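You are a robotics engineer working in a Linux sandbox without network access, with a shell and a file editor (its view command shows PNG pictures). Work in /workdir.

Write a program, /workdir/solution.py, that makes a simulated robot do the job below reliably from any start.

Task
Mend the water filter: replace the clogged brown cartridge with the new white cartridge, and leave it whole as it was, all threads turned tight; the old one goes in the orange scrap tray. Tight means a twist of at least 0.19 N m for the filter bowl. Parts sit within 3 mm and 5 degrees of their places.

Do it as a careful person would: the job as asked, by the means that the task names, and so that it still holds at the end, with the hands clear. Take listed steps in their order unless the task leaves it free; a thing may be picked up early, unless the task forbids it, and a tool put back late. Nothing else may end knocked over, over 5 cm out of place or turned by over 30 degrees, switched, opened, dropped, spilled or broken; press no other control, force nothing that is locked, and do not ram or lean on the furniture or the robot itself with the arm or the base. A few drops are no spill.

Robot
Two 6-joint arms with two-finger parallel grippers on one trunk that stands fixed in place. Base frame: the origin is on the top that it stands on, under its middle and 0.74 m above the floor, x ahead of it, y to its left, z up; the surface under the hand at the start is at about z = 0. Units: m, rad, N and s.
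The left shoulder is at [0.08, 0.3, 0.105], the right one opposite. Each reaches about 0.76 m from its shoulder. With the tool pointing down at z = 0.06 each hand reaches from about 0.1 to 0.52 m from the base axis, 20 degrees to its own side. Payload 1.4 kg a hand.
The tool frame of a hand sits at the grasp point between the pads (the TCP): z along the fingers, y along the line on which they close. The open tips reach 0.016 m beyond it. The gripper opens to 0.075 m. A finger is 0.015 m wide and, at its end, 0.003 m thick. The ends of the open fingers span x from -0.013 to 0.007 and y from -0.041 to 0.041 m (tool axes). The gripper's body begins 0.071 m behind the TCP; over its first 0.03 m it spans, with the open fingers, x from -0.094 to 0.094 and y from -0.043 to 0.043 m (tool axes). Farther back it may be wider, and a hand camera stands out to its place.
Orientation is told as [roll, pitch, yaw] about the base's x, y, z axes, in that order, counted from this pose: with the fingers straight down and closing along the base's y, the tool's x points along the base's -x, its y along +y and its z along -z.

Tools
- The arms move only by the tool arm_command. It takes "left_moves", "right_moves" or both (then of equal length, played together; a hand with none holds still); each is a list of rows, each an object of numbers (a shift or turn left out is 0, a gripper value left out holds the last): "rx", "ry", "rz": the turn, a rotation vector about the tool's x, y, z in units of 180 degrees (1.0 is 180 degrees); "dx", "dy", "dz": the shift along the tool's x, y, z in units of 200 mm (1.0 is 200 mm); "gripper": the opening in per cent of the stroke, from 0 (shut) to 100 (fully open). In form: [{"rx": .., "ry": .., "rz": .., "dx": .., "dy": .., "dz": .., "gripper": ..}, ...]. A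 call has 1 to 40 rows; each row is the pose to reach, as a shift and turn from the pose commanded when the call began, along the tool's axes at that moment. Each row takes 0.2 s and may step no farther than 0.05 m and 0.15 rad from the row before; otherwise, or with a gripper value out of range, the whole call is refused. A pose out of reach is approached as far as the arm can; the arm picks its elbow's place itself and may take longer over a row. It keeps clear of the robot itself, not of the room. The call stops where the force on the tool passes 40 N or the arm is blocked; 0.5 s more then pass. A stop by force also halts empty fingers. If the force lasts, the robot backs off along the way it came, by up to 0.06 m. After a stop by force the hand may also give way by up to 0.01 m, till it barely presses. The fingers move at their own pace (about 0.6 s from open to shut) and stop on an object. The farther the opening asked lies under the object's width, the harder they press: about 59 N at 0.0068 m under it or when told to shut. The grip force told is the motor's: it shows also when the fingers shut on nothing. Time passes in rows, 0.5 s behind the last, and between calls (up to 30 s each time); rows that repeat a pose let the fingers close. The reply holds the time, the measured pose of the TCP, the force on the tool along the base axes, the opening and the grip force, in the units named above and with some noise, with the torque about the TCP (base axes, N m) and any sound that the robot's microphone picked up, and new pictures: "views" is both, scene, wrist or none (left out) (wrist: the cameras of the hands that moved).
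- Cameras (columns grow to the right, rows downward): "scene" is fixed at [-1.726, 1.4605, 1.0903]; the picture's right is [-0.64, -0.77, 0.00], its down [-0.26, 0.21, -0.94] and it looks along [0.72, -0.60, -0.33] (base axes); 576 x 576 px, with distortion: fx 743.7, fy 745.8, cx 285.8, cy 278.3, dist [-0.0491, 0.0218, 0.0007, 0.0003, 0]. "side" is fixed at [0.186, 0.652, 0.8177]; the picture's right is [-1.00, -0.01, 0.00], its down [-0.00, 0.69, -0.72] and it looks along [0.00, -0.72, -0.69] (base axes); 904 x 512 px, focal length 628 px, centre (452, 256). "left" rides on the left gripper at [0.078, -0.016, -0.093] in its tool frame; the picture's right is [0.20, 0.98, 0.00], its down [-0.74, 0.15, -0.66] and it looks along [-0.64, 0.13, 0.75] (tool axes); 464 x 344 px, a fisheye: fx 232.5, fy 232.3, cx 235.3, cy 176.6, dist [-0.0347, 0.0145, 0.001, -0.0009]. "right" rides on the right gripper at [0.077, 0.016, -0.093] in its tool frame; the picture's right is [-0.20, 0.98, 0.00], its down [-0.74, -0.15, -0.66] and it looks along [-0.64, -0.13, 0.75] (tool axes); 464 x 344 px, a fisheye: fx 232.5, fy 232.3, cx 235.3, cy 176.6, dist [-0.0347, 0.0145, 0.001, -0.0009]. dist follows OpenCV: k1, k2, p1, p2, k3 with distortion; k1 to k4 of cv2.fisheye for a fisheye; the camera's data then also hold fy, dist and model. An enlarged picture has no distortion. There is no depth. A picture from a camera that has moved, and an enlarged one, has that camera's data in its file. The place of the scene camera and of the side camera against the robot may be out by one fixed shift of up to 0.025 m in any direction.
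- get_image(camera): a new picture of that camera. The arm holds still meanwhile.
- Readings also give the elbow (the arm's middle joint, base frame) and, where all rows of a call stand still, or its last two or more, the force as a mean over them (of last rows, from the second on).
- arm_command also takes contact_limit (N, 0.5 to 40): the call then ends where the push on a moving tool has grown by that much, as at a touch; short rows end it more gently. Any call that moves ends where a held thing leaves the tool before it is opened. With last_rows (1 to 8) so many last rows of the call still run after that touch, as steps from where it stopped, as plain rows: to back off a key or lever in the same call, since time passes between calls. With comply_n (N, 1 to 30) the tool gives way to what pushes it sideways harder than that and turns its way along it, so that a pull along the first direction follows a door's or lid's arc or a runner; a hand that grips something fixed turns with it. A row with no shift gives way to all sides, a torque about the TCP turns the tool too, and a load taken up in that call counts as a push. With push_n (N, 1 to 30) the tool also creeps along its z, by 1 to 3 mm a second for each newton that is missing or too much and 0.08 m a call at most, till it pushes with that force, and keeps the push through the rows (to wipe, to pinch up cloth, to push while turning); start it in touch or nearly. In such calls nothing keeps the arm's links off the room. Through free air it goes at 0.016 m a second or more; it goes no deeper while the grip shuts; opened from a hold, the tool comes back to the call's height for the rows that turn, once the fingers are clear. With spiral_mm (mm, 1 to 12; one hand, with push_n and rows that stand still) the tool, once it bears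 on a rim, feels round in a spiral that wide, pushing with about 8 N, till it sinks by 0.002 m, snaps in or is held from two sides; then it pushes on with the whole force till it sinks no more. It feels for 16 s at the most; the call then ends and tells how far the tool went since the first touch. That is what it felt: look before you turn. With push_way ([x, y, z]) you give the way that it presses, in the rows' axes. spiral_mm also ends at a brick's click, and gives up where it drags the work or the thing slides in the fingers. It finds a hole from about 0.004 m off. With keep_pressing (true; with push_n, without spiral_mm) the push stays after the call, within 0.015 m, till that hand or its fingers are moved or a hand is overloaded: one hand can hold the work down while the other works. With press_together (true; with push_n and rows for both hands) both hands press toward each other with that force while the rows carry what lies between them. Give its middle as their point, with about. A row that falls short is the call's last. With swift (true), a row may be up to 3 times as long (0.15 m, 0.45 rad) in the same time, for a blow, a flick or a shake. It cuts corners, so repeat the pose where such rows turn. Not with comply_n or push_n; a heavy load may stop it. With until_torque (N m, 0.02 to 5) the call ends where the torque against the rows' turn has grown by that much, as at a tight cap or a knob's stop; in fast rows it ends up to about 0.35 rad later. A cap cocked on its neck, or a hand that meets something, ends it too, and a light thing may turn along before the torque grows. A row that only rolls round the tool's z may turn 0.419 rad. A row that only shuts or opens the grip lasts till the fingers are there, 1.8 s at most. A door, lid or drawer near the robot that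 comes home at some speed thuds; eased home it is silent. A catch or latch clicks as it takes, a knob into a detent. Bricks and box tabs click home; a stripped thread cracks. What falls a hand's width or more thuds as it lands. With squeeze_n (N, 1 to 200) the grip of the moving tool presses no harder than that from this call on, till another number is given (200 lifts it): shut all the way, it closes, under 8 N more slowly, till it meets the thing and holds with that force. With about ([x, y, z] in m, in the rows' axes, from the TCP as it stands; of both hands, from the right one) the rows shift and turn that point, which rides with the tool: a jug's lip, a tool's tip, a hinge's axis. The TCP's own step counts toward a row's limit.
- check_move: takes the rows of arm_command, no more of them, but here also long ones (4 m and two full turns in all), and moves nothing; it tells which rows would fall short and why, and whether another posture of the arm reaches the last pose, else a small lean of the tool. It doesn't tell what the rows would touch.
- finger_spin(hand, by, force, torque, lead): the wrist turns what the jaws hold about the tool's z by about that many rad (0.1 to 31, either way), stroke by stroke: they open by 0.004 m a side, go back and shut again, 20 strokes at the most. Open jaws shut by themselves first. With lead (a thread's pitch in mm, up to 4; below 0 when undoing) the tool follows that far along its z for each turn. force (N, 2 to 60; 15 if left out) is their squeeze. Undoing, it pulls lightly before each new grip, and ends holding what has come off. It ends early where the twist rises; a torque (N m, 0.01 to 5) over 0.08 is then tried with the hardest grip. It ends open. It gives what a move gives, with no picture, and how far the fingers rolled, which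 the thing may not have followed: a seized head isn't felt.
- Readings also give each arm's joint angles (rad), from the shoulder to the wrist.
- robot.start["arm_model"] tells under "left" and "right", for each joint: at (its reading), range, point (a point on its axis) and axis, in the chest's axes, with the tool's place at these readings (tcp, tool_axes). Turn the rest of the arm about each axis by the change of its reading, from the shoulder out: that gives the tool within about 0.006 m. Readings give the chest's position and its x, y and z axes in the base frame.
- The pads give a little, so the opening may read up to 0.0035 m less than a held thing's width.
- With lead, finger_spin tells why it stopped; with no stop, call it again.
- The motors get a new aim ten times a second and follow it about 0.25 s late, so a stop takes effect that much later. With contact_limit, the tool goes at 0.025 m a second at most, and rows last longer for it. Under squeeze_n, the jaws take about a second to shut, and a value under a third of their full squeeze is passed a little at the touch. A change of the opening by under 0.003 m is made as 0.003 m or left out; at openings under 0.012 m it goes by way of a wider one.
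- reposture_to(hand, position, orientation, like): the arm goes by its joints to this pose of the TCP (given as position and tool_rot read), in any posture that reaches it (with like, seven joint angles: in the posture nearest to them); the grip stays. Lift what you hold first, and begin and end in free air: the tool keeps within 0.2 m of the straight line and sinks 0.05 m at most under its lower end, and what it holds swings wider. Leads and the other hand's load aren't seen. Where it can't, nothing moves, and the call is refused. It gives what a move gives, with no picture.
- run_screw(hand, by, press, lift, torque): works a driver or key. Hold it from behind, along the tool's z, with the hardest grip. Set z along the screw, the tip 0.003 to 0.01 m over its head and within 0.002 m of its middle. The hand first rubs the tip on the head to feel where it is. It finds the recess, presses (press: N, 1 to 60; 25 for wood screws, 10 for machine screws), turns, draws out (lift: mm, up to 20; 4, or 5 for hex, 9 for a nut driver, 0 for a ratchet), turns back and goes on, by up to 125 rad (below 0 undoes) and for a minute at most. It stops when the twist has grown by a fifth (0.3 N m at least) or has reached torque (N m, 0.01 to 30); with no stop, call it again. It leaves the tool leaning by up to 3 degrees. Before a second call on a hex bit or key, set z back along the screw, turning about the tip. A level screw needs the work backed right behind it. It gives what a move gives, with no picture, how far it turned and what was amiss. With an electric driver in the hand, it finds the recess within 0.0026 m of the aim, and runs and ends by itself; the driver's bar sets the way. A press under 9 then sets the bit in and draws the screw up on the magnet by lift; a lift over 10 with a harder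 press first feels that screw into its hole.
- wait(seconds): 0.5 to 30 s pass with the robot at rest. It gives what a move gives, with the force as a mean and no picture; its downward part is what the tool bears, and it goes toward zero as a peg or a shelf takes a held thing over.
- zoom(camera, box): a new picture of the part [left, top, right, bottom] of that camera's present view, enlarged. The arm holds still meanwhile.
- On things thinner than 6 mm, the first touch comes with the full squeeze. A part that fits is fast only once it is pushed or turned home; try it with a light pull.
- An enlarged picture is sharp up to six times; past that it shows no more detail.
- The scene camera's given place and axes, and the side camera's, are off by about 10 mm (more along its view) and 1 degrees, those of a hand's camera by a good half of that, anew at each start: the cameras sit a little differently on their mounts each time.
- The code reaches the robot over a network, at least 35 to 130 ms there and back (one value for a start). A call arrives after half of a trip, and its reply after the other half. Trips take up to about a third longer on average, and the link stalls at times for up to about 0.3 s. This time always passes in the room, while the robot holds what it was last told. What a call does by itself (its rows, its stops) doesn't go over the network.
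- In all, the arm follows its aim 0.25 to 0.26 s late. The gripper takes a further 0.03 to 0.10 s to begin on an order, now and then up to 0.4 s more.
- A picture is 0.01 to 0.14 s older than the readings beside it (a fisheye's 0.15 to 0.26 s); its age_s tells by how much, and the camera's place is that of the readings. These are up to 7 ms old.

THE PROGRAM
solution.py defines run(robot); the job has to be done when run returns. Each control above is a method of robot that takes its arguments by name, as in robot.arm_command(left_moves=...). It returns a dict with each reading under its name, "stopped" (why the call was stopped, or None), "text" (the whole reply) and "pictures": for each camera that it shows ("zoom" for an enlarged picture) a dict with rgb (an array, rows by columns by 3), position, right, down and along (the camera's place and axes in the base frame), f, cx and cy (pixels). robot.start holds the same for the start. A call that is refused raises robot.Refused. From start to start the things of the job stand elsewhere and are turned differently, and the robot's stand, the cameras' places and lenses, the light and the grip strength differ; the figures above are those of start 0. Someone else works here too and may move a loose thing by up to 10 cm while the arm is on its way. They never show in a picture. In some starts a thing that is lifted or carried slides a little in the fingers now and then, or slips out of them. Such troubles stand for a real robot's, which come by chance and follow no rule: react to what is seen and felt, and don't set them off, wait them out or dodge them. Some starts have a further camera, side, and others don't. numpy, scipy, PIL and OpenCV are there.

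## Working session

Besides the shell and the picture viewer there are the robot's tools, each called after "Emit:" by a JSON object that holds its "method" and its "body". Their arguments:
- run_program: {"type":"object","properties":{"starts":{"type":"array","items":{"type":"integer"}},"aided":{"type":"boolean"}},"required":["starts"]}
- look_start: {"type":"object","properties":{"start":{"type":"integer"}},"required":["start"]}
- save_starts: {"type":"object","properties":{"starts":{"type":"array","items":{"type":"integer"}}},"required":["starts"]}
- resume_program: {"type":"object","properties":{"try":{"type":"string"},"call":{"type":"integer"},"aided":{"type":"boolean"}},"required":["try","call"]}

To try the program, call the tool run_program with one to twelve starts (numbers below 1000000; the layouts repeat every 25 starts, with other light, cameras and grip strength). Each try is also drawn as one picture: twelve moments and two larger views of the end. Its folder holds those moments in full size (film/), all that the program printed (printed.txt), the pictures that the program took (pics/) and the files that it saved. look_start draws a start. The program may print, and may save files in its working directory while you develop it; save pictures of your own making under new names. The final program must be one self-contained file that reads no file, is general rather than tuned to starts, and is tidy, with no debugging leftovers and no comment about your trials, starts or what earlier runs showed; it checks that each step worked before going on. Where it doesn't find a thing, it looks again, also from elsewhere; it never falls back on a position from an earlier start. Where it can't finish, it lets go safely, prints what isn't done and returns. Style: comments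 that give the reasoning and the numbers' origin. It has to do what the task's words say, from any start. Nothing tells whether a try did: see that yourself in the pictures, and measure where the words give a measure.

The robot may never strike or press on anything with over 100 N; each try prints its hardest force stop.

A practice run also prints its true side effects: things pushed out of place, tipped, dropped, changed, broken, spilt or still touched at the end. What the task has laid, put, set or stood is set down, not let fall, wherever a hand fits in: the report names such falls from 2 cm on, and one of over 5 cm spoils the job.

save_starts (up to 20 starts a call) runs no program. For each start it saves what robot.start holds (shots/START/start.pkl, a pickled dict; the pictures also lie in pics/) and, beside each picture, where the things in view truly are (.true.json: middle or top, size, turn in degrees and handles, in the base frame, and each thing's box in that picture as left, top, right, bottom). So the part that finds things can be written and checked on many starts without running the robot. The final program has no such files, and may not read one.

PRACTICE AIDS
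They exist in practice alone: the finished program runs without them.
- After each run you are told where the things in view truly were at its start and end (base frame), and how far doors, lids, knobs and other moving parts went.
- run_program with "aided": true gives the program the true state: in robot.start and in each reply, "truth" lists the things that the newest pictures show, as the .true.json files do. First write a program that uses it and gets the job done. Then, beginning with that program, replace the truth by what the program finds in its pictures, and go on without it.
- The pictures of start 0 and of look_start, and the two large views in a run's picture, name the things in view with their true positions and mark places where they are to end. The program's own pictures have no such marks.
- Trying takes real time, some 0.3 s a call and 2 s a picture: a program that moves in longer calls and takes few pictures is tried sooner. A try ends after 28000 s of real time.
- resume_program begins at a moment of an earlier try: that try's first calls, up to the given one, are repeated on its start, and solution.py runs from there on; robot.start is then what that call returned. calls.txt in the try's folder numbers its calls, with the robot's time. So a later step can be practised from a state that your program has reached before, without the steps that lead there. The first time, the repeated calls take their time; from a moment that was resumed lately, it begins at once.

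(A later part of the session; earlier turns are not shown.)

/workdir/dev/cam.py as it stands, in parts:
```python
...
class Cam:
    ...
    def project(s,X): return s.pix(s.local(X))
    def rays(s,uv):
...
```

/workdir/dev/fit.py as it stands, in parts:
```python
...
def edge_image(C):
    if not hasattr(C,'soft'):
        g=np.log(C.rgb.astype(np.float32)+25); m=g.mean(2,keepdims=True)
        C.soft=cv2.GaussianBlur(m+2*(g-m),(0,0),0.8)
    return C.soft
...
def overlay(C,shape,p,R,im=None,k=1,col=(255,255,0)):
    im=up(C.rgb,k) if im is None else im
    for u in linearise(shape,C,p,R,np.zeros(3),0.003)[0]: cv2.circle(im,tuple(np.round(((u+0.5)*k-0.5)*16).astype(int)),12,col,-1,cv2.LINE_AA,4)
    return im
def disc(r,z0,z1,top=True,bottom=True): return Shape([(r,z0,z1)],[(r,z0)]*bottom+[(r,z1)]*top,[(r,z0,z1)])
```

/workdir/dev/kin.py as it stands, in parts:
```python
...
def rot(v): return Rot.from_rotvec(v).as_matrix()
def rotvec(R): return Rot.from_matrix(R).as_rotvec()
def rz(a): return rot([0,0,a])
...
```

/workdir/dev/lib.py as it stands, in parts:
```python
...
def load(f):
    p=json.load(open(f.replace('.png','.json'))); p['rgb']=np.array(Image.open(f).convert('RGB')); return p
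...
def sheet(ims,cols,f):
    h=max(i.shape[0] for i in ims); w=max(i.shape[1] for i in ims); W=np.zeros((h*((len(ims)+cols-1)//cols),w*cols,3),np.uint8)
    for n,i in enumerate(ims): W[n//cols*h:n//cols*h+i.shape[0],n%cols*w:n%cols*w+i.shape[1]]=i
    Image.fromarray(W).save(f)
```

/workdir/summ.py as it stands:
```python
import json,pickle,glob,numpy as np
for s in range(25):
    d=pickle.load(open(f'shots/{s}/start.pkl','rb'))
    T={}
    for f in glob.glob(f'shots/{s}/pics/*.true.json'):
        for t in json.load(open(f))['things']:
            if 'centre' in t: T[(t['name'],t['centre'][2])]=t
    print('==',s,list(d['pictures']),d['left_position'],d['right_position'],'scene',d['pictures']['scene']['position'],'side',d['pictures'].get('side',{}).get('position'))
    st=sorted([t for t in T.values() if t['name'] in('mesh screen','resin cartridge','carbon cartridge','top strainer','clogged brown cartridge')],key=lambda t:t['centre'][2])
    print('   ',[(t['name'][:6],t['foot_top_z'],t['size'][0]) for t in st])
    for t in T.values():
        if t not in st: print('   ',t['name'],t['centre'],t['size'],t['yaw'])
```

View /workdir/pics/m.png

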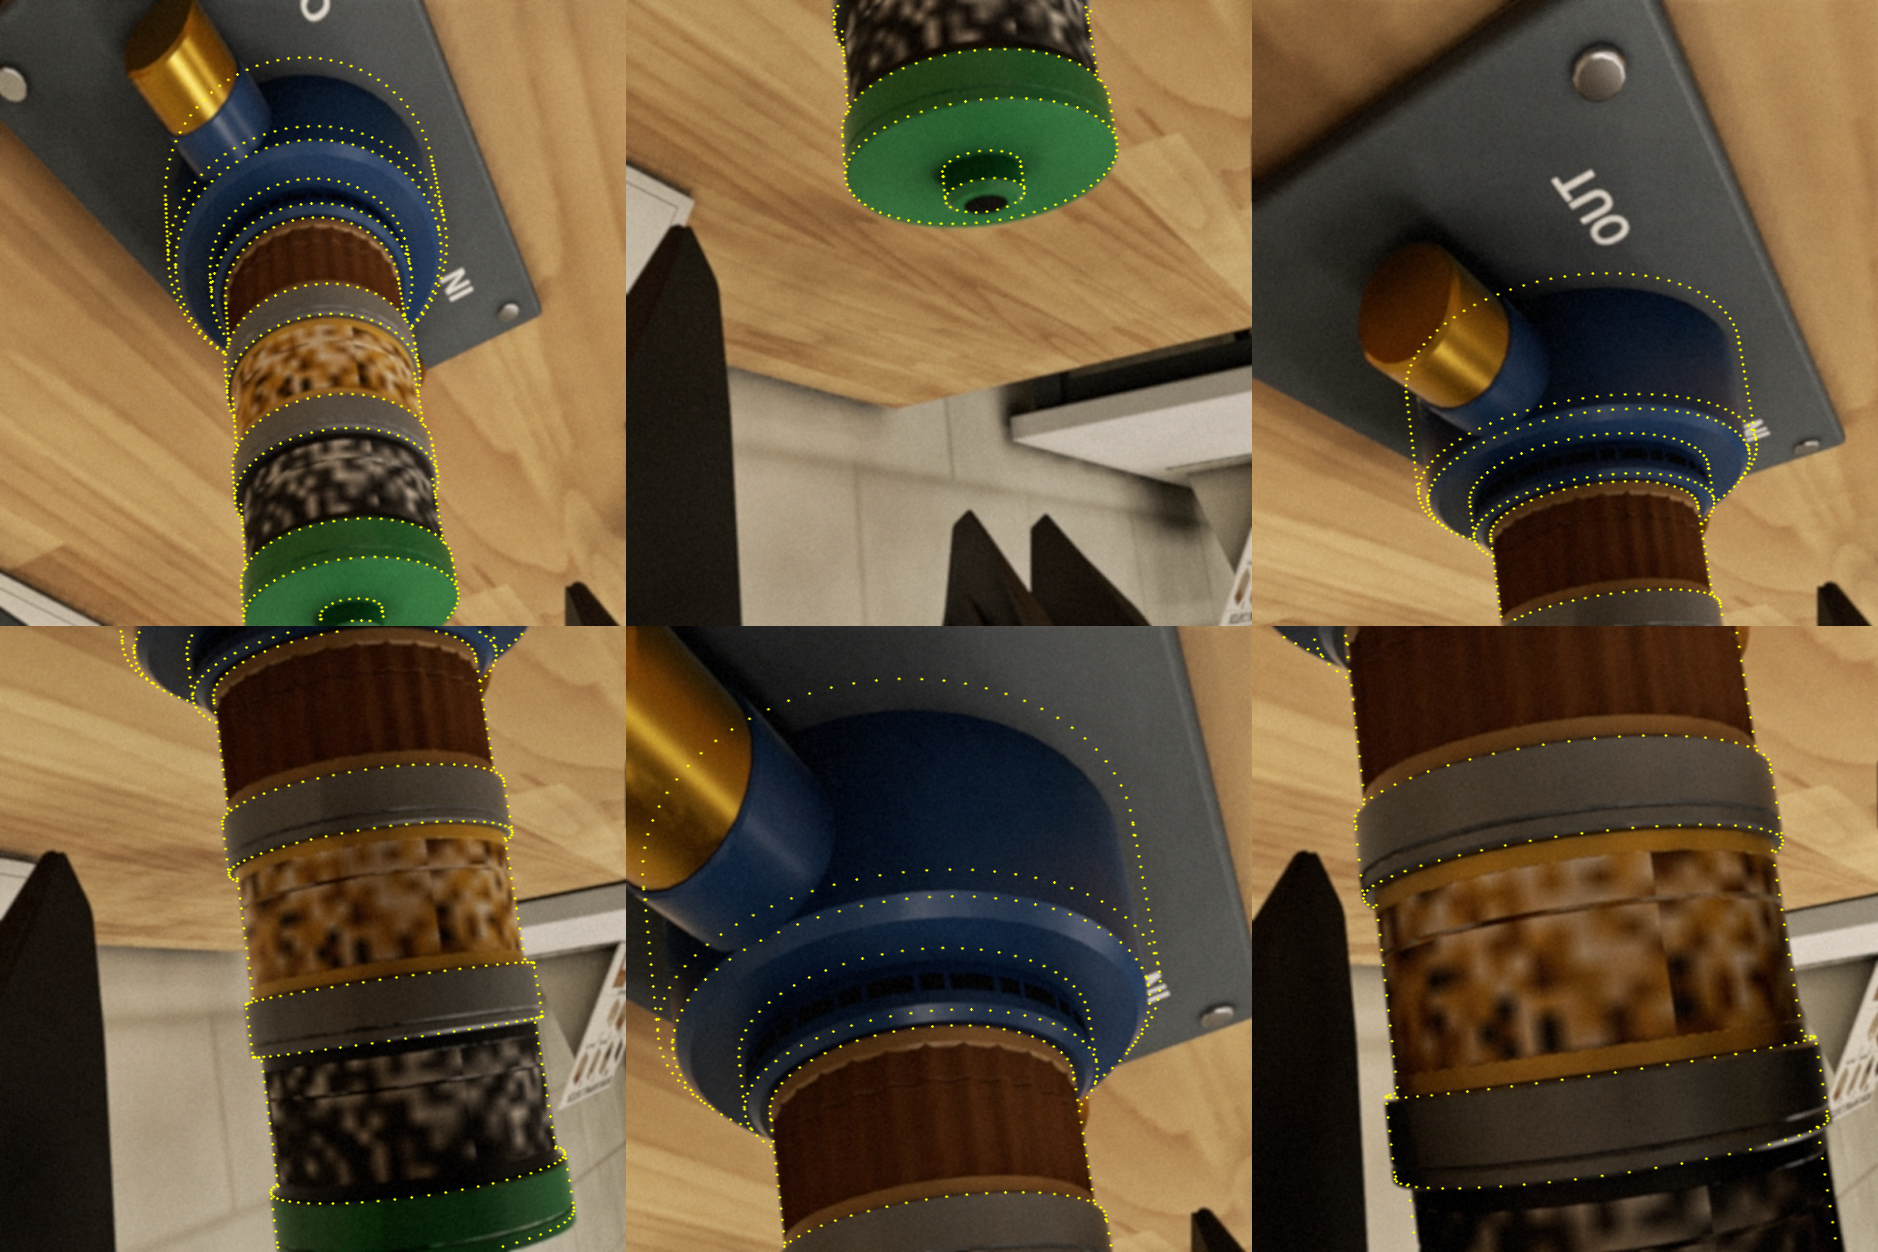

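```bash
cd /workdir; cat > dev/rz.py <<'E'
def rzmap(views,rs,zs,half=1.45):
    """views: (cam,p,R). mean signed-consistent gradient across each ring's near half"""
    M=np.zeros((len(zs),len(rs))); N=np.zeros_like(M)
    for C,p,R in views:
        eye=R.T@(C.p-p); a=np.arctan2(eye[1],eye[0])+np.linspace(-half,half,60)
        r,z,a=np.broadcast_arrays(rs[None,:,None],zs[:,None,None],a[None,None])
        X=p+np.stack([r*np.cos(a),r*np.sin(a),z],-1)@R.T; uv=C.project(X)
        t=np.gradient(uv,axis=2); n=t[...,::-1]*[1,-1]; n/=np.linalg.norm(n,axis=-1,keepdims=True)
        h,w=C.rgb.shape[:2]; ok=((uv>2).all(-1)&(uv<[w-3,h-3]).all(-1))
        def S(m): m=m.reshape(-1,60,2).astype(np.float32); return np.concatenate([cv2.remap(edge_image(C),m[i:i+20000,:,0],m[i:i+20000,:,1],cv2.INTER_LINEAR) for i in range(0,len(m),20000)]).reshape(*uv.shape[:3],3)
        g=np.linalg.norm(S(uv+n)-S(uv-n),axis=-1)/2; g=g/(g+0.06)
        M+=(g*ok).sum(2); N+=ok.sum(2)
    return M/np.maximum(N,30)
def peaks(M,rs,zs,n=30):
    from scipy.ndimage import maximum_filter
    I=np.argwhere((M==maximum_filter(M,7))&(M>0.25)); I=I[np.argsort(-M[I[:,0],I[:,1]])][:n]
    for i,j in sorted(map(tuple,I)): print('  r %.1f z %.1f  %.2f'%(rs[j]*1e3,zs[i]*1e3,M[i,j]))
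E
cat > dev/t4.py <<'E'
for f in ('lib','fit','rz'): exec(open(f'/workdir/dev/{f}.py').read())
L=pickle.load(open('runs/009_start6/log.pkl','rb'))
S=disc(.026,.042,.067,top=False,bottom=False)+disc(.0275,.067,.077)+disc(.026,.077,.102,False,False)+disc(.0275,.102,.112)+disc(.026,.112,.137,False,False)+disc(.0275,.137,.147)
V=[]
for grp in ((3,4,5,6),(7,8,9,10),(11,12,13,14)):
    cams=[Cam(L[i]['pic']) for i in grp[1:]]
    r=fit(S,cams[:1],[0.165,0.0295,0],np.eye(3),[.005]*3+[.04,.04,0],pivot=(0,0,0.09))
    r=fit(S,cams,r['p'],r['R'],[.002]*3+[.02,.02,0],pivot=(0,0,0.09))
    print(r['p'],np.degrees(rotvec(r['R'])),r['q'])
    V+=[(C,r['p'],r['R']) for C in cams]
rs=np.arange(.003,.046,.0002); zs=np.arange(0,.16,.0002)
M=rzmap(V,rs,zs); peaks(M,rs,zs,32)
# bowl: run 007 zooms and scene zoom of start 2
V2=[]
for f,c in (('runs/007_start6/pics/009_zoom.png',[.165,.03,.005]),('runs/003_start2/pics/002_zoom.png',None),('runs/006_start6/pics/022_zoom.png',None),('runs/006_start6/pics/017_zoom.png',[.165,.03,.005])):
    C=Cam(load(f))
    if c is None:
        u=[257,330] if 'start2' in f else [470,400]; d=C.rays(np.array(u)); t=[.4,-.279,.1] if 'start2' in f else [.165,.03,.11]
        c=C.p+d*np.linalg.norm(t-C.p)-[0,0,t[2]]
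    r=fit(S,[C],c,np.eye(3),[.006]*3+[.02,.02,0],pivot=(0,0,0.1)); print(r['p'],np.degrees(rotvec(r['R'])),r['q']); V2.append((C,r['p'],r['R']))
sheet([cv2.resize(overlay(C,S,p,R),None,fx=464/C.rgb.shape[0],fy=464/C.rgb.shape[0])[:,:500] for C,p,R in V2],4,'pics/m.png')
zs=np.arange(0,.19,.0002); M2=rzmap(V2[:2]+V2[3:],rs,zs); peaks(M2,rs,zs,26)
E
time python3 dev/t4.py
```

```text
[0.1683 0.0265 0.0062] [-0.0436  0.1503  0.003 ] 0.5728712711873746
[0.1688 0.0302 0.0051] [ 0.0689 -0.4006 -0.0069] 0.5965944095604659
[0.1671 0.0299 0.0056] [-0.0992  0.1387 -0.0004] 0.7601488019554034
  r 39.8 z 31.6  0.74
  r 29.0 z 37.8  0.72
  r 29.6 z 40.2  0.73
  r 26.4 z 41.6  0.85
  r 27.8 z 42.4  0.80
  r 25.6 z 44.4  0.83
  r 26.4 z 64.0  0.78
  r 27.6 z 67.0  0.76
  r 4.0 z 71.6  0.74
  r 5.8 z 71.8  0.74
  r 8.4 z 72.4  0.72
  r 10.8 z 72.8  0.72
  r 12.4 z 73.2  0.73
  r 23.6 z 76.0  0.74
  r 26.2 z 76.6  0.81
  r 27.4 z 102.0  0.76
  r 27.2 z 112.0  0.79
  r 3.6 z 112.2  0.73
  r 12.8 z 112.2  0.72
  r 24.4 z 112.2  0.78
  r 26.4 z 112.2  0.79
  r 10.8 z 114.4  0.72
  r 9.6 z 114.6  0.72
  r 6.8 z 114.8  0.74
  r 3.0 z 115.2  0.79
  r 27.4 z 137.0  0.80
  r 27.6 z 147.4  0.75
  r 3.4 z 150.4  0.79
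  r 6.8 z 152.2  0.82
  r 4.0 z 154.8  0.87
  r 3.0 z 157.4  0.72
  r 3.0 z 159.8  0.78
[0.1671 0.0282 0.0059] [-0.0355  0.482  -0.0006] 0.5343602826703097
[ 0.4008 -0.2925 -0.0119] [-0.7456 -0.5159 -0.0008] 0.5948628605359358
[0.1741 0.0184 0.0109] [ 0.0248 -0.2417 -0.    ] 0.637324744254851
[0.1662 0.0289 0.006 ] [0.0365 0.6204 0.0046] 0.5174659269090592
  r 3.0 z 2.8  0.70
  r 3.0 z 6.6  0.74
  r 4.8 z 8.0  0.71
  r 7.6 z 10.2  0.69
  r 10.0 z 12.0  0.70
  r 14.4 z 15.4  0.69
  r 7.8 z 26.4  0.69
  r 5.0 z 27.0  0.70
  r 10.2 z 28.2  0.71
  r 11.0 z 29.0  0.71
  r 14.0 z 30.6  0.69
  r 14.8 z 31.2  0.69
  r 39.8 z 31.6  0.80
  r 37.8 z 33.6  0.82
  r 21.6 z 36.4  0.69
  r 26.2 z 40.6  0.70
  r 26.8 z 42.6  0.69
  r 28.2 z 44.0  0.68
  r 30.4 z 46.0  0.74
  r 34.0 z 46.6  0.72
  r 26.4 z 77.2  0.74
  r 27.4 z 112.0  0.73
  r 33.8 z 156.8  0.77
  r 33.8 z 159.6  0.75
  r 32.0 z 161.8  0.69
  r 17.8 z 179.6  0.77
real	0m29.617s
user	0m25.046s
sys	0m6.258s
```

View /workdir/pics/m.png

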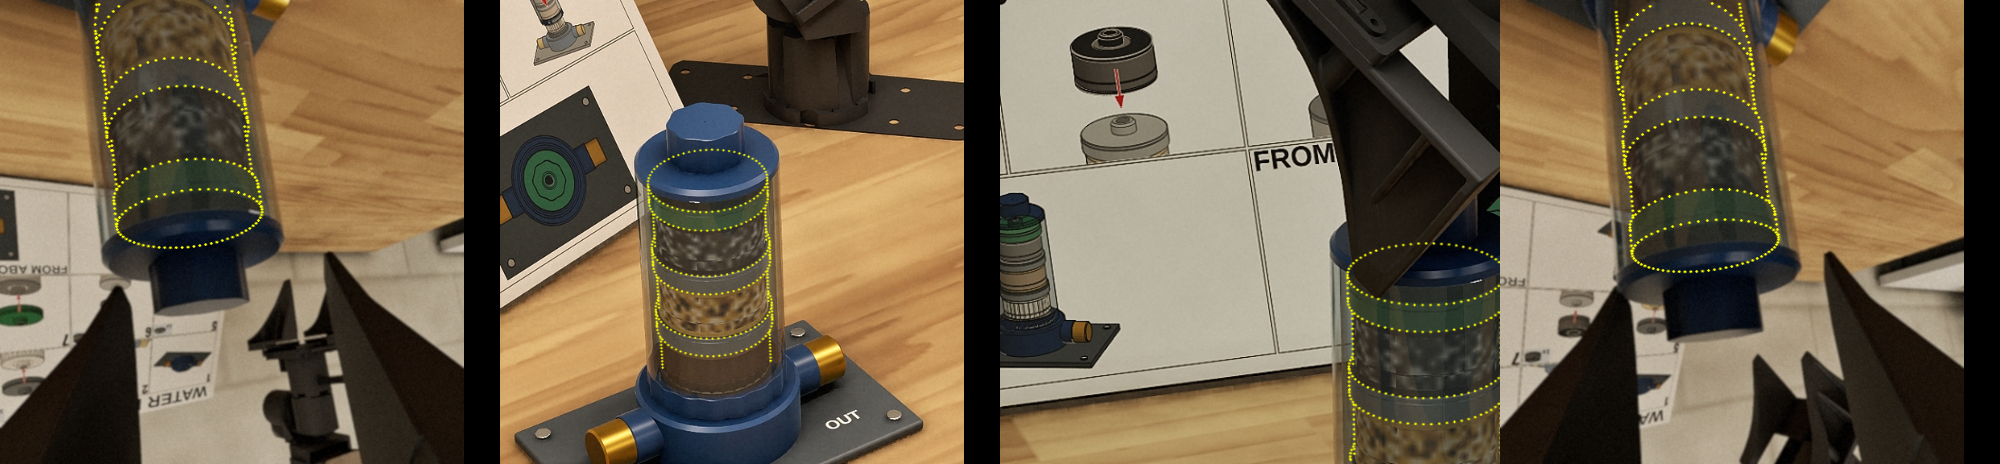

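```bash
cd /workdir; cat > dev/t5.py <<'E'
for f in ('lib','fit'): exec(open(f'/workdir/dev/{f}.py').read())
C=Cam(load('runs/003_start2/pics/002_zoom.png')); p=np.array([0.4008,-0.2925,-0.0119]); R=rot(np.radians([-.75,-.52,0]))@rz(np.radians(135))
for n,u,z in (('L',(18,543),.006),('R',(526,525),.006),('far',(380,397),.006),('boltL',(53,538),.007),('boltR',(489,514),.007),('boltF',(369,412),.007),('brassL end',(122,554),.02),('brassR end',(418,443),.02)):
    d=R.T@C.rays(np.array(u)); e=R.T@(C.p-p); print(n,e+d*(z-e[2])/d[2])
# leaflet from start 19 zoom and start 2 zoom: corners
C=Cam(load('runs/003_start19/pics/003_zoom.png'))
for n,u,z in (('BL',(62,418),0),('TL',(88,54),.265),('BR',(463,575),0)):
    d=C.rays(np.array(u)); X=C.p+d*(z-C.p[2])/d[2]; print(n,rz(np.radians(103))@(X-[.393,.096,0]))
# pole and arm bases
for s,u,z in ((19,(311,369),.045),(19,(265,349),.025),(16,(259,409),.045),(16,(308,361),.025),(13,(343,366),.045),(13,(361,299),.025)):
    C=Cam(load(f'shots/{s}/pics/000_scene.png')); d=C.rays(np.array(u)); print(s,C.p+d*(z-C.p[2])/d[2])
E
python3 dev/t5.py
```

```text
L [-0.0858  0.0497  0.006 ]
R [ 0.082  -0.0578  0.006 ]
far [0.0834 0.05   0.006 ]
boltL [-0.0738  0.0433  0.007 ]
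boltR [ 0.0734 -0.0444  0.007 ]
boltF [0.073  0.0423 0.007 ]
brassL end [-0.0645  0.0033  0.02  ]
brassR end [ 0.0674 -0.0031  0.02  ]
BL [-0.1856 -0.1175  0.    ]
TL [-0.1808  0.0225  0.265 ]
BR [ 0.2302 -0.1046  0.    ]
19 [-0.015  -0.0141  0.045 ]
19 [0.0039 0.0825 0.025 ]
16 [-0.0014 -0.0063  0.045 ]
16 [ 0.0518 -0.1515  0.025 ]
13 [-0.0012  0.0041  0.045 ]
13 [ 0.0144 -0.164   0.025 ]
```

```bash
cd /workdir; ls; ls dev runs; wc -l dev/*.py; cat dev/kin.py dev/mot.py dev/cam.py
```

```text
dev
pics
runs
shots
solution.py
start0
summ.py
dev:
cam.py
e1.py
e2.py
e3.py
e4.py
fit.py
kin.py
lib.py
mont.py
mot.py
rz.py
t1.py
t2.py
t3.py
t4.py
t5.py

runs:
003_start19
003_start2
004_start0
005_start6
006_start6
007_start6
008_start6
009_start6
   31 dev/cam.py
   13 dev/e1.py
   26 dev/e2.py
   28 dev/e3.py
   34 dev/e4.py
   91 dev/fit.py
   39 dev/kin.py
   14 dev/lib.py
   14 dev/mont.py
   61 dev/mot.py
   17 dev/rz.py
   10 dev/t1.py
    9 dev/t2.py
   12 dev/t3.py
   22 dev/t4.py
   11 dev/t5.py
  432 total
import numpy as np
from scipy.spatial.transform import Rotation as Rot
DOWN = np.diag([-1.0, 1.0, -1.0])
def rot(v): return Rot.from_rotvec(v).as_matrix()
def rotvec(R): return Rot.from_matrix(R).as_rotvec()
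def rz(a): return rot([0,0,a])
def tool_R(rpy): return Rot.from_euler('xyz', rpy).as_matrix() @ DOWN
def tool_rpy(R): return Rot.from_matrix(R @ DOWN).as_euler('xyz')
def lean_R(az, tilt): return rz(az) @ rot([0,-tilt,0]) @ DOWN
class Kin:
    def __init__(s, start, hand):
        m = start['arm_model'][hand]; c = np.array(start['chest position'])
        s.idx=[0,1,3,4,5,6]
        s.at=np.array(m['at'])[s.idx]; s.rng=np.array(m['range'])[s.idx]
        s.pt=np.array(m['point'])[s.idx]+c; s.ax=np.array(m['axis'])[s.idx]; s.ax/=np.linalg.norm(s.ax,axis=1)[:,None]
        s.tcp=np.array(m['tcp'])+c; s.R0=Rot.from_matrix(np.array(m['tool_axes']).T).as_matrix()
        s.base=s.pt[0,:2]
    def fk(s,q,full=False):
        R=np.eye(3); t=np.zeros(3); P=[];A=[]
        for i in range(6):
            P.append(R@s.pt[i]+t);A.append(R@s.ax[i])
            r=rot(s.ax[i]*(q[i]-s.at[i])); t=t+R@(s.pt[i]-r@s.pt[i]); R=R@r
        p=R@s.tcp+t
        if full: return p,R@s.R0,np.array(P),np.array(A)
        return p,R@s.R0
    def ik(s,p,R,q=None):
        if q is None:
            q=s.at.copy(); d=p[:2]-s.base; q[0]=np.arctan2(d[1],d[0])*s.ax[0,2]; q[1]=0.2;q[2]=1.6;q[3]=0.8
        q=np.array(q,float)
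        for _ in range(60):
            p1,R1,P,A=s.fk(q,True)
            e=np.r_[p-p1,0.2*rotvec(R@R1.T)]
            if np.linalg.norm(e)<1e-5: return q
            J=np.vstack([np.cross(A,p1-P).T,0.2*A.T])
            dq=J.T@np.linalg.solve(J@J.T+1e-5*np.eye(6),e)
            q+=dq*min(1,0.4/np.abs(dq).max())
        return None
    def margin(s,q):
        return -9 if q is None else np.minimum(q-s.rng[:,0],s.rng[:,1]-q).min()
np.set_printoptions(precision=4,suppress=True,linewidth=200)
import pickle
LOG=[]
class Arm:
    def __init__(s, robot, hand):
        s.robot=robot; s.hand=hand; s.kin=Kin(robot.start,hand) if 'arm_model' in robot.start else None
        s.take(robot.start); s.cp,s.cR=s.p.copy(),s.R.copy()
    def take(s,r):
        h=s.hand; s.r=r
        s.p=np.array(r[h+'_position']); s.R=tool_R(r[h+'_tool_rot']); s.F=np.array(r[h+'_ft_force']); s.T=np.array(r[h+'_torque'])
        s.gap=r[h+'_finger_gap']; s.q=np.array(r[h+'_joint angles'])[[0,1,3,4,5,6]]; s.gf=r[h+'_gripper_force']
    def show(s,tag=''):
        print(tag,'t',s.r['t'],'p',s.p,'cmd-p',((s.cp-s.p)*1000).round(1),'cmd-R',np.degrees(rotvec(s.cR@s.R.T)).round(1),'F',s.F,'T',s.T,'gap',s.gap,s.gf,s.r['stopped'] or '',*[l for l in s.r['text'].split('\n') if not l.startswith(('t:','left','right','chest'))])
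    def rows(s,poses,grip=None,**kw):
        for i in range(0,len(poses),40):
            rows=[]
            for p,R in poses[i:i+40]:
                d=s.cR.T@(p-s.cp)/0.2; w=rotvec(s.cR.T@R)/np.pi
                row=dict(zip(('dx','dy','dz','rx','ry','rz'),map(float,np.r_[d,w])))
                if grip is not None: row['gripper']=float(grip)
                rows.append(row)
            r=s.robot.arm_command(**{s.hand+'_moves':rows},**kw); s.take(r)
            if r['stopped']:
                s.cp,s.cR=s.p.copy(),s.R.copy(); return r
            s.cp,s.cR=p.copy(),R.copy()
        return r
    def line(s,p,R=None,step=0.025,turn=0.1,**kw):
        p=np.array(p,float); R=s.cR if R is None else R
        w=rotvec(R@s.cR.T); n=max(1,int(np.ceil(max(np.linalg.norm(p-s.cp)/step,np.linalg.norm(w)/turn))))
        return s.rows([(s.cp+(p-s.cp)*k/n,rot(w*k/n)@s.cR) for k in range(1,n+1)],**kw)
    def settle(s,p,R,n=3):
        for _ in range(n):
            e=p-s.p; w=rotvec(R@s.R.T)
            if np.linalg.norm(e)<0.0006 and np.linalg.norm(w)<0.006: break
            s.line(s.cp+0.8*e,rot(0.8*w)@s.cR)
    def grip(s,g,**kw): return s.rows([(s.cp,s.cR)],grip=g,**kw)
    def az(s,p): return np.arctan2(p[1]-s.kin.base[1],p[0]-s.kin.base[0])
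    def pic(s,tag='',box=None):
        r=s.robot.get_image(camera=s.hand) if box is None else s.robot.zoom(camera=s.hand,box=box)
        P=r['pictures'][s.hand if box is None else 'zoom']
        LOG.append(dict(tag=tag,pic=P,p=s.p,R=s.R,q=s.q,gap=s.gap,hand=s.hand,truth=r.get('truth')))
        return P
def things(r):
    T={}
    for t in sorted([t for t in r['truth'] if 'centre' in t],key=lambda t:t['centre'][2]):
        T[t['name']+('2' if t['name'] in T else '')]=t
    return T
def zoom_at(robot,cam,x,rad,tag=''):
    p=robot.start['pictures'][cam]
    d=np.array(x)-p['position']; z=d@p['along']; a=np.array([d@p['right'],d@p['down']])/z
    if 'dist' in p: r2=a@a; a=a*(1+p['dist'][0]*r2+p['dist'][1]*r2*r2)
    u,v=p['cx']+p['f']*a[0],p['cy']+p['f']*a[1]; r=rad*p['f']/z
    H,W=p['rgb'].shape[:2]
    r=robot.zoom(camera=cam,box=[int(max(0,u-r)),int(max(0,v-r)),int(min(W-1,u+r)),int(min(H-1,v+r))])
    LOG.append(dict(tag=tag,pic=r['pictures']['zoom'],cam=cam,truth=r.get('truth')))
    return r
def truth(robot,names=None,tag=''):
    T=things(robot.get_image(camera='scene'))
    print('  TRUTH',tag,'; '.join('%s %s yaw %s tilt %s'%(n,t['centre'],t['yaw'],t['tilt']) for n,t in T.items() if names is None or any(k in n for k in names)))
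    return T
def dump(): pickle.dump(LOG,open('log.pkl','wb'))
import numpy as np, cv2
class Cam:
    def __init__(s,pic):
        s.rgb=pic.get('rgb'); s.p=np.array(pic['position'],float)
        s.R=Rot.from_matrix(np.array([pic['right'],pic['down'],pic['along']],float).T).as_matrix()
        s.f=np.array([pic['f'],pic.get('fy',pic['f'])],float); s.c=np.array([pic['cx'],pic['cy']],float)
        s.model=pic.get('model'); s.k=np.array(pic['dist'],float) if s.model else None
    def local(s,X): return (np.asarray(X,float)-s.p)@s.R
    def pix(s,L):
        x,y,z=L[...,0],L[...,1],L[...,2]; k=s.k
        if s.model=='fisheye':
            r=np.hypot(x,y)+1e-12; t=np.arctan2(r,z); t2=np.minimum(t*t,2.5)
            g=t*(1+t2*(k[0]+t2*(k[1]+t2*(k[2]+t2*k[3]))))/r; a,b=x*g,y*g
        else:
            z=np.maximum(z,1e-3); a,b=x/z,y/z
            if s.model:
                r2=np.minimum(a*a+b*b,4); g=1+r2*(k[0]+r2*(k[1]+r2*k[4]))
                a,b=a*g+2*k[2]*a*b+k[3]*(r2+2*a*a), b*g+k[2]*(r2+2*b*b)+2*k[3]*a*b
        return np.stack([a,b],-1)*s.f+s.c
    def project(s,X): return s.pix(s.local(X))
    def rays(s,uv):
        m=((np.asarray(uv,float)-s.c)/s.f); sh=m.shape[:-1]; m=m.reshape(-1,2)
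        if s.model=='fisheye':
            d=np.hypot(*m.T)+1e-12; t=d.copy(); k=s.k
            for _ in range(8):
                t2=np.minimum(t*t,2.5); t=d/(1+t2*(k[0]+t2*(k[1]+t2*(k[2]+t2*k[3]))))
            L=np.c_[m*(np.sin(t)/d)[:,None],np.cos(t)]
        else:
            if s.model: m=cv2.undistortPoints(m[:,None],np.eye(3),s.k)[:,0]
            L=np.c_[m,np.ones(len(m))]; L/=np.linalg.norm(L,axis=1)[:,None]
        return (L@s.R.T).reshape(*sh,3)
```

```bash
cd /workdir; cat dev/fit.py dev/lib.py dev/summ.py; python dev/summ.py
```

```text
Z=np.array([0,0,1.])
class Shape:
    def __init__(s,solids=(),rings=(),walls=(),lines=()):
        s.solids,s.rings,s.walls,s.lines=list(solids),list(rings),list(walls),list(lines)
    def __add__(s,o): return Shape(s.solids+o.solids,s.rings+o.rings,s.walls+o.walls,s.lines+o.lines)
    def up(s,h): return Shape([(r,a+h,b+h) for r,a,b in s.solids],[(r,z+h) for r,z in s.rings],[(r,a+h,b+h) for r,a,b in s.walls],[(np.add(a,h*Z),np.add(b,h*Z)) for a,b in s.lines])
    def edges(s,eye,step):
        P,T,I=[],[],[]
        d=np.hypot(*eye[:2]); b=np.arctan2(eye[1],eye[0])
        for k,(r,z) in enumerate(s.rings):
            a=b+np.linspace(-np.pi,np.pi,int(2*np.pi*r/step)+6,endpoint=False)
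            P.append(np.c_[r*np.cos(a),r*np.sin(a),0*a+z]); T.append(np.c_[-np.sin(a),np.cos(a),0*a]); I+= [k]*len(a)
        lines=[]
        for k,(r,z0,z1) in enumerate(s.walls):
            if d>r:
                for a in (b+np.arccos(r/d),b-np.arccos(r/d)):
                    lines.append(((r*np.cos(a),r*np.sin(a),z0),(r*np.cos(a),r*np.sin(a),z1),100+k))
        for a,e,k in lines+[(a,e,200+k) for k,(a,e) in enumerate(s.lines)]:
            a,e=np.array(a),np.array(e); L=np.linalg.norm(e-a); n=int(L/step*(1.5 if k<200 else 0.5))+1
            P.append(a+np.outer((np.arange(n)+0.5)/n,e-a)); T.append(np.tile((e-a)/L,(n,1))); I+=[k]*n
        P,T,I=np.vstack(P),np.vstack(T),np.array(I)
        ok=~s.hides(P,eye)
        return P[ok],T[ok],I[ok]
    def hides(s,P,eye):
        D=eye-P; hid=np.zeros(len(P),bool)
        a=(D[:,:2]**2).sum(1)+1e-12; b=(P[:,:2]*D[:,:2]).sum(1); c=(P[:,:2]**2).sum(1); dz=np.where(abs(D[:,2])<1e-9,1e-9,D[:,2])
        for r,z0,z1 in s.solids:
            q=b*b-a*(c-(r-0.0002)**2); w=np.sqrt(np.maximum(q,0))
            u,v=(z0+1e-4-P[:,2])/dz,(z1-1e-4-P[:,2])/dz
            lo=np.maximum.reduce([(-b-w)/a,np.minimum(u,v),0*a]); hi=np.minimum.reduce([(-b+w)/a,np.maximum(u,v),0*a+1])
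            hid|=(q>0)&(hi>lo)
        return hid
def edge_image(C):
    if not hasattr(C,'soft'):
        g=np.log(C.rgb.astype(np.float32)+25); m=g.mean(2,keepdims=True)
        C.soft=cv2.GaussianBlur(m+2*(g-m),(0,0),0.8)
    return C.soft
def profiles(C,uv,n,W):
    t=np.arange(-W-1,W+2); tang=n[:,::-1]*[1,-1]; acc=0
    for o in (-2.5,-0.8,0.8,2.5):
        m=(uv[:,None]+t[None,:,None]*n[:,None]+o*tang[:,None]).astype(np.float32)
        acc=acc+cv2.remap(edge_image(C),m[...,0],m[...,1],cv2.INTER_LINEAR,borderMode=cv2.BORDER_REPLICATE)
    return np.linalg.norm(acc[:,2:]-acc[:,:-2],axis=2)/8
def linearise(shape,C,p,R,pivot,step):
    P,T,I=shape.edges(R.T@(C.p-p),step); X=p+P@R.T; T=T@R.T
    if getattr(C,'hidden',None): ok=~C.hidden(X); X,T,I,P=X[ok],T[ok],I[ok],P[ok]
    uv=C.project(X); h,w=C.rgb.shape[:2]
    ok=(uv>3).all(1)&(uv<[w-4,h-4]).all(1)&(C.local(X)[:,2]>0.01); X,T,uv,I,P=X[ok],T[ok],uv[ok],I[ok],P[ok]
    G=np.stack([(C.project(X+1e-4*e)-uv)/1e-4 for e in np.eye(3)],2)
    t=np.einsum('nij,nj->ni',G,T); L=np.linalg.norm(t,axis=1); n=t[:,::-1]*[1,-1]/L[:,None]
    g=np.einsum('ni,nij->nj',n,G)
    return uv,n,np.c_[g,np.cross(X-p-R@pivot,g)],L/np.linalg.norm(g,axis=1),I,P
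def fit(shape,cams,p,R,sd,pivot=(0,0,0),step=0.003,search=True):
    """sd: prior sigmas (3 shifts, 3 turns), base axes"""
    rng=np.random.default_rng(0); sd=np.maximum(np.array(sd,float),1e-7); pivot=np.array(pivot,float); p=np.array(p,float); tot=np.zeros(6)
    def apply(d):
        nonlocal p,R,tot
        c=p+R@pivot+d[:3]; R=rot(d[3:])@R; p=c-R@pivot; tot=tot+d
    for scale in ((1,0.3) if search else ()):
        Ls=[linearise(shape,C,p,R,pivot,step) for C in cams]
        J=np.vstack([l[2] for l in Ls]); wt=np.concatenate([l[3] for l in Ls])
        if len(J)<15: return None
        spread=np.sqrt(((J*sd*scale)**2).sum(1).mean()); W=int(3.2*spread)+5
        E=np.vstack([profiles(C,l[0],l[1],W) for C,l in zip(cams,Ls) if len(l[0])]); E=E/(E+0.05)
        D=rng.normal(size=(6000,6))*sd*scale; D[0]=0; blur=max(1.,spread/6); sig=0.4*scale
        for it in range(7):
            B=cv2.GaussianBlur(E,(0,0),sigmaX=blur,sigmaY=0.01)-cv2.GaussianBlur(E,(0,0),sigmaX=3*blur+2,sigmaY=0.01)
            B=np.pad(B/(B.std()+1e-9),((0,0),(1,1))); k=np.clip(np.rint(D@J.T).astype(int)+W+1,0,2*W+2)
            sc=B[np.arange(len(J)),k]@wt/wt.sum()-0.015*(((D+tot)/sd)**2).sum(1)
            best=D[np.argsort(-sc)[:40]]
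            D=np.vstack([best,np.repeat(best,30,0)+rng.normal(size=(1200,6))*sd*sig*rng.uniform(0.2,1,(1200,1))]); sig*=0.65; blur=max(1.,blur*0.6)
        apply(best[0])
    for W in (5,4,3,3):
        Ls=[linearise(shape,C,p,R,pivot,step/2) for C in cams]
        J=np.vstack([l[2] for l in Ls]); wt=np.concatenate([l[3] for l in Ls])
        if len(J)<15: return None
        E=np.vstack([profiles(C,l[0],l[1],W) for C,l in zip(cams,Ls) if len(l[0])]); t=np.arange(-W,W+1)
        k=np.argmax(E*np.exp(-0.5*(t/W)**2),1).clip(1,2*W-1); i=np.arange(len(k)); a,b,c=E[i,k-1],E[i,k],E[i,k+1]
        peak=(b>=a)&(b>=c); off=t[k]+np.where(peak,0.5*(a-c)/np.minimum(a-2*b+c,-1e-6),0)
        w0=wt*peak*b*b/(b*b+0.03**2); d=np.zeros(6)
        for _ in range(5):
            w=w0/(1+((off-J@d)/1.0)**2)**2/4
            H=J.T@(J*w[:,None])+np.diag(1/sd**2); d=np.linalg.solve(H,J.T@(w*off)-tot/sd**2)
        apply(d)
    res=off-J@d
    return dict(p=p,R=R,q=float((w0*(abs(res)<1.2)).sum()/wt.sum()),n=len(J),sd=np.sqrt(np.diag(np.linalg.inv(H))),res=res,w=w0,J=J,I=np.concatenate([l[4] for l in Ls]),P=np.vstack([l[5] for l in Ls]),tot=tot)
def overlay(C,shape,p,R,im=None,k=1,col=(255,255,0)):
    im=up(C.rgb,k) if im is None else im
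    for u in linearise(shape,C,p,R,np.zeros(3),0.003)[0]: cv2.circle(im,tuple(np.round(((u+0.5)*k-0.5)*16).astype(int)),12,col,-1,cv2.LINE_AA,4)
    return im
def disc(r,z0,z1,top=True,bottom=True): return Shape([(r,z0,z1)],[(r,z0)]*bottom+[(r,z1)]*top,[(r,z0,z1)])
import pickle,sys,glob,json
from PIL import Image
exec(open('/workdir/dev/kin.py').read()); exec(open('/workdir/dev/cam.py').read())
np.set_printoptions(precision=4,suppress=True,linewidth=200)
def circle(c,r,z,n=90):
    a=np.linspace(0,2*np.pi,n); return np.c_[c[0]+r*np.cos(a),c[1]+r*np.sin(a),np.full(n,z)]
def load(f):
    p=json.load(open(f.replace('.png','.json'))); p['rgb']=np.array(Image.open(f).convert('RGB')); return p
def draw(im,uv,col,k=1): cv2.polylines(im,[np.round(((uv+0.5)*k-0.5)*16).astype(np.int32)],False,col,1,cv2.LINE_AA,4)
def up(rgb,k): return np.ascontiguousarray(cv2.resize(rgb,None,fx=k,fy=k,interpolation=cv2.INTER_CUBIC))
def sheet(ims,cols,f):
    h=max(i.shape[0] for i in ims); w=max(i.shape[1] for i in ims); W=np.zeros((h*((len(ims)+cols-1)//cols),w*cols,3),np.uint8)
    for n,i in enumerate(ims): W[n//cols*h:n//cols*h+i.shape[0],n%cols*w:n%cols*w+i.shape[1]]=i
    Image.fromarray(W).save(f)cat: dev/summ.py: No such file or directory
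python3.13: can't open file '/workdir/dev/summ.py': [Errno 2] No such file or directory
```

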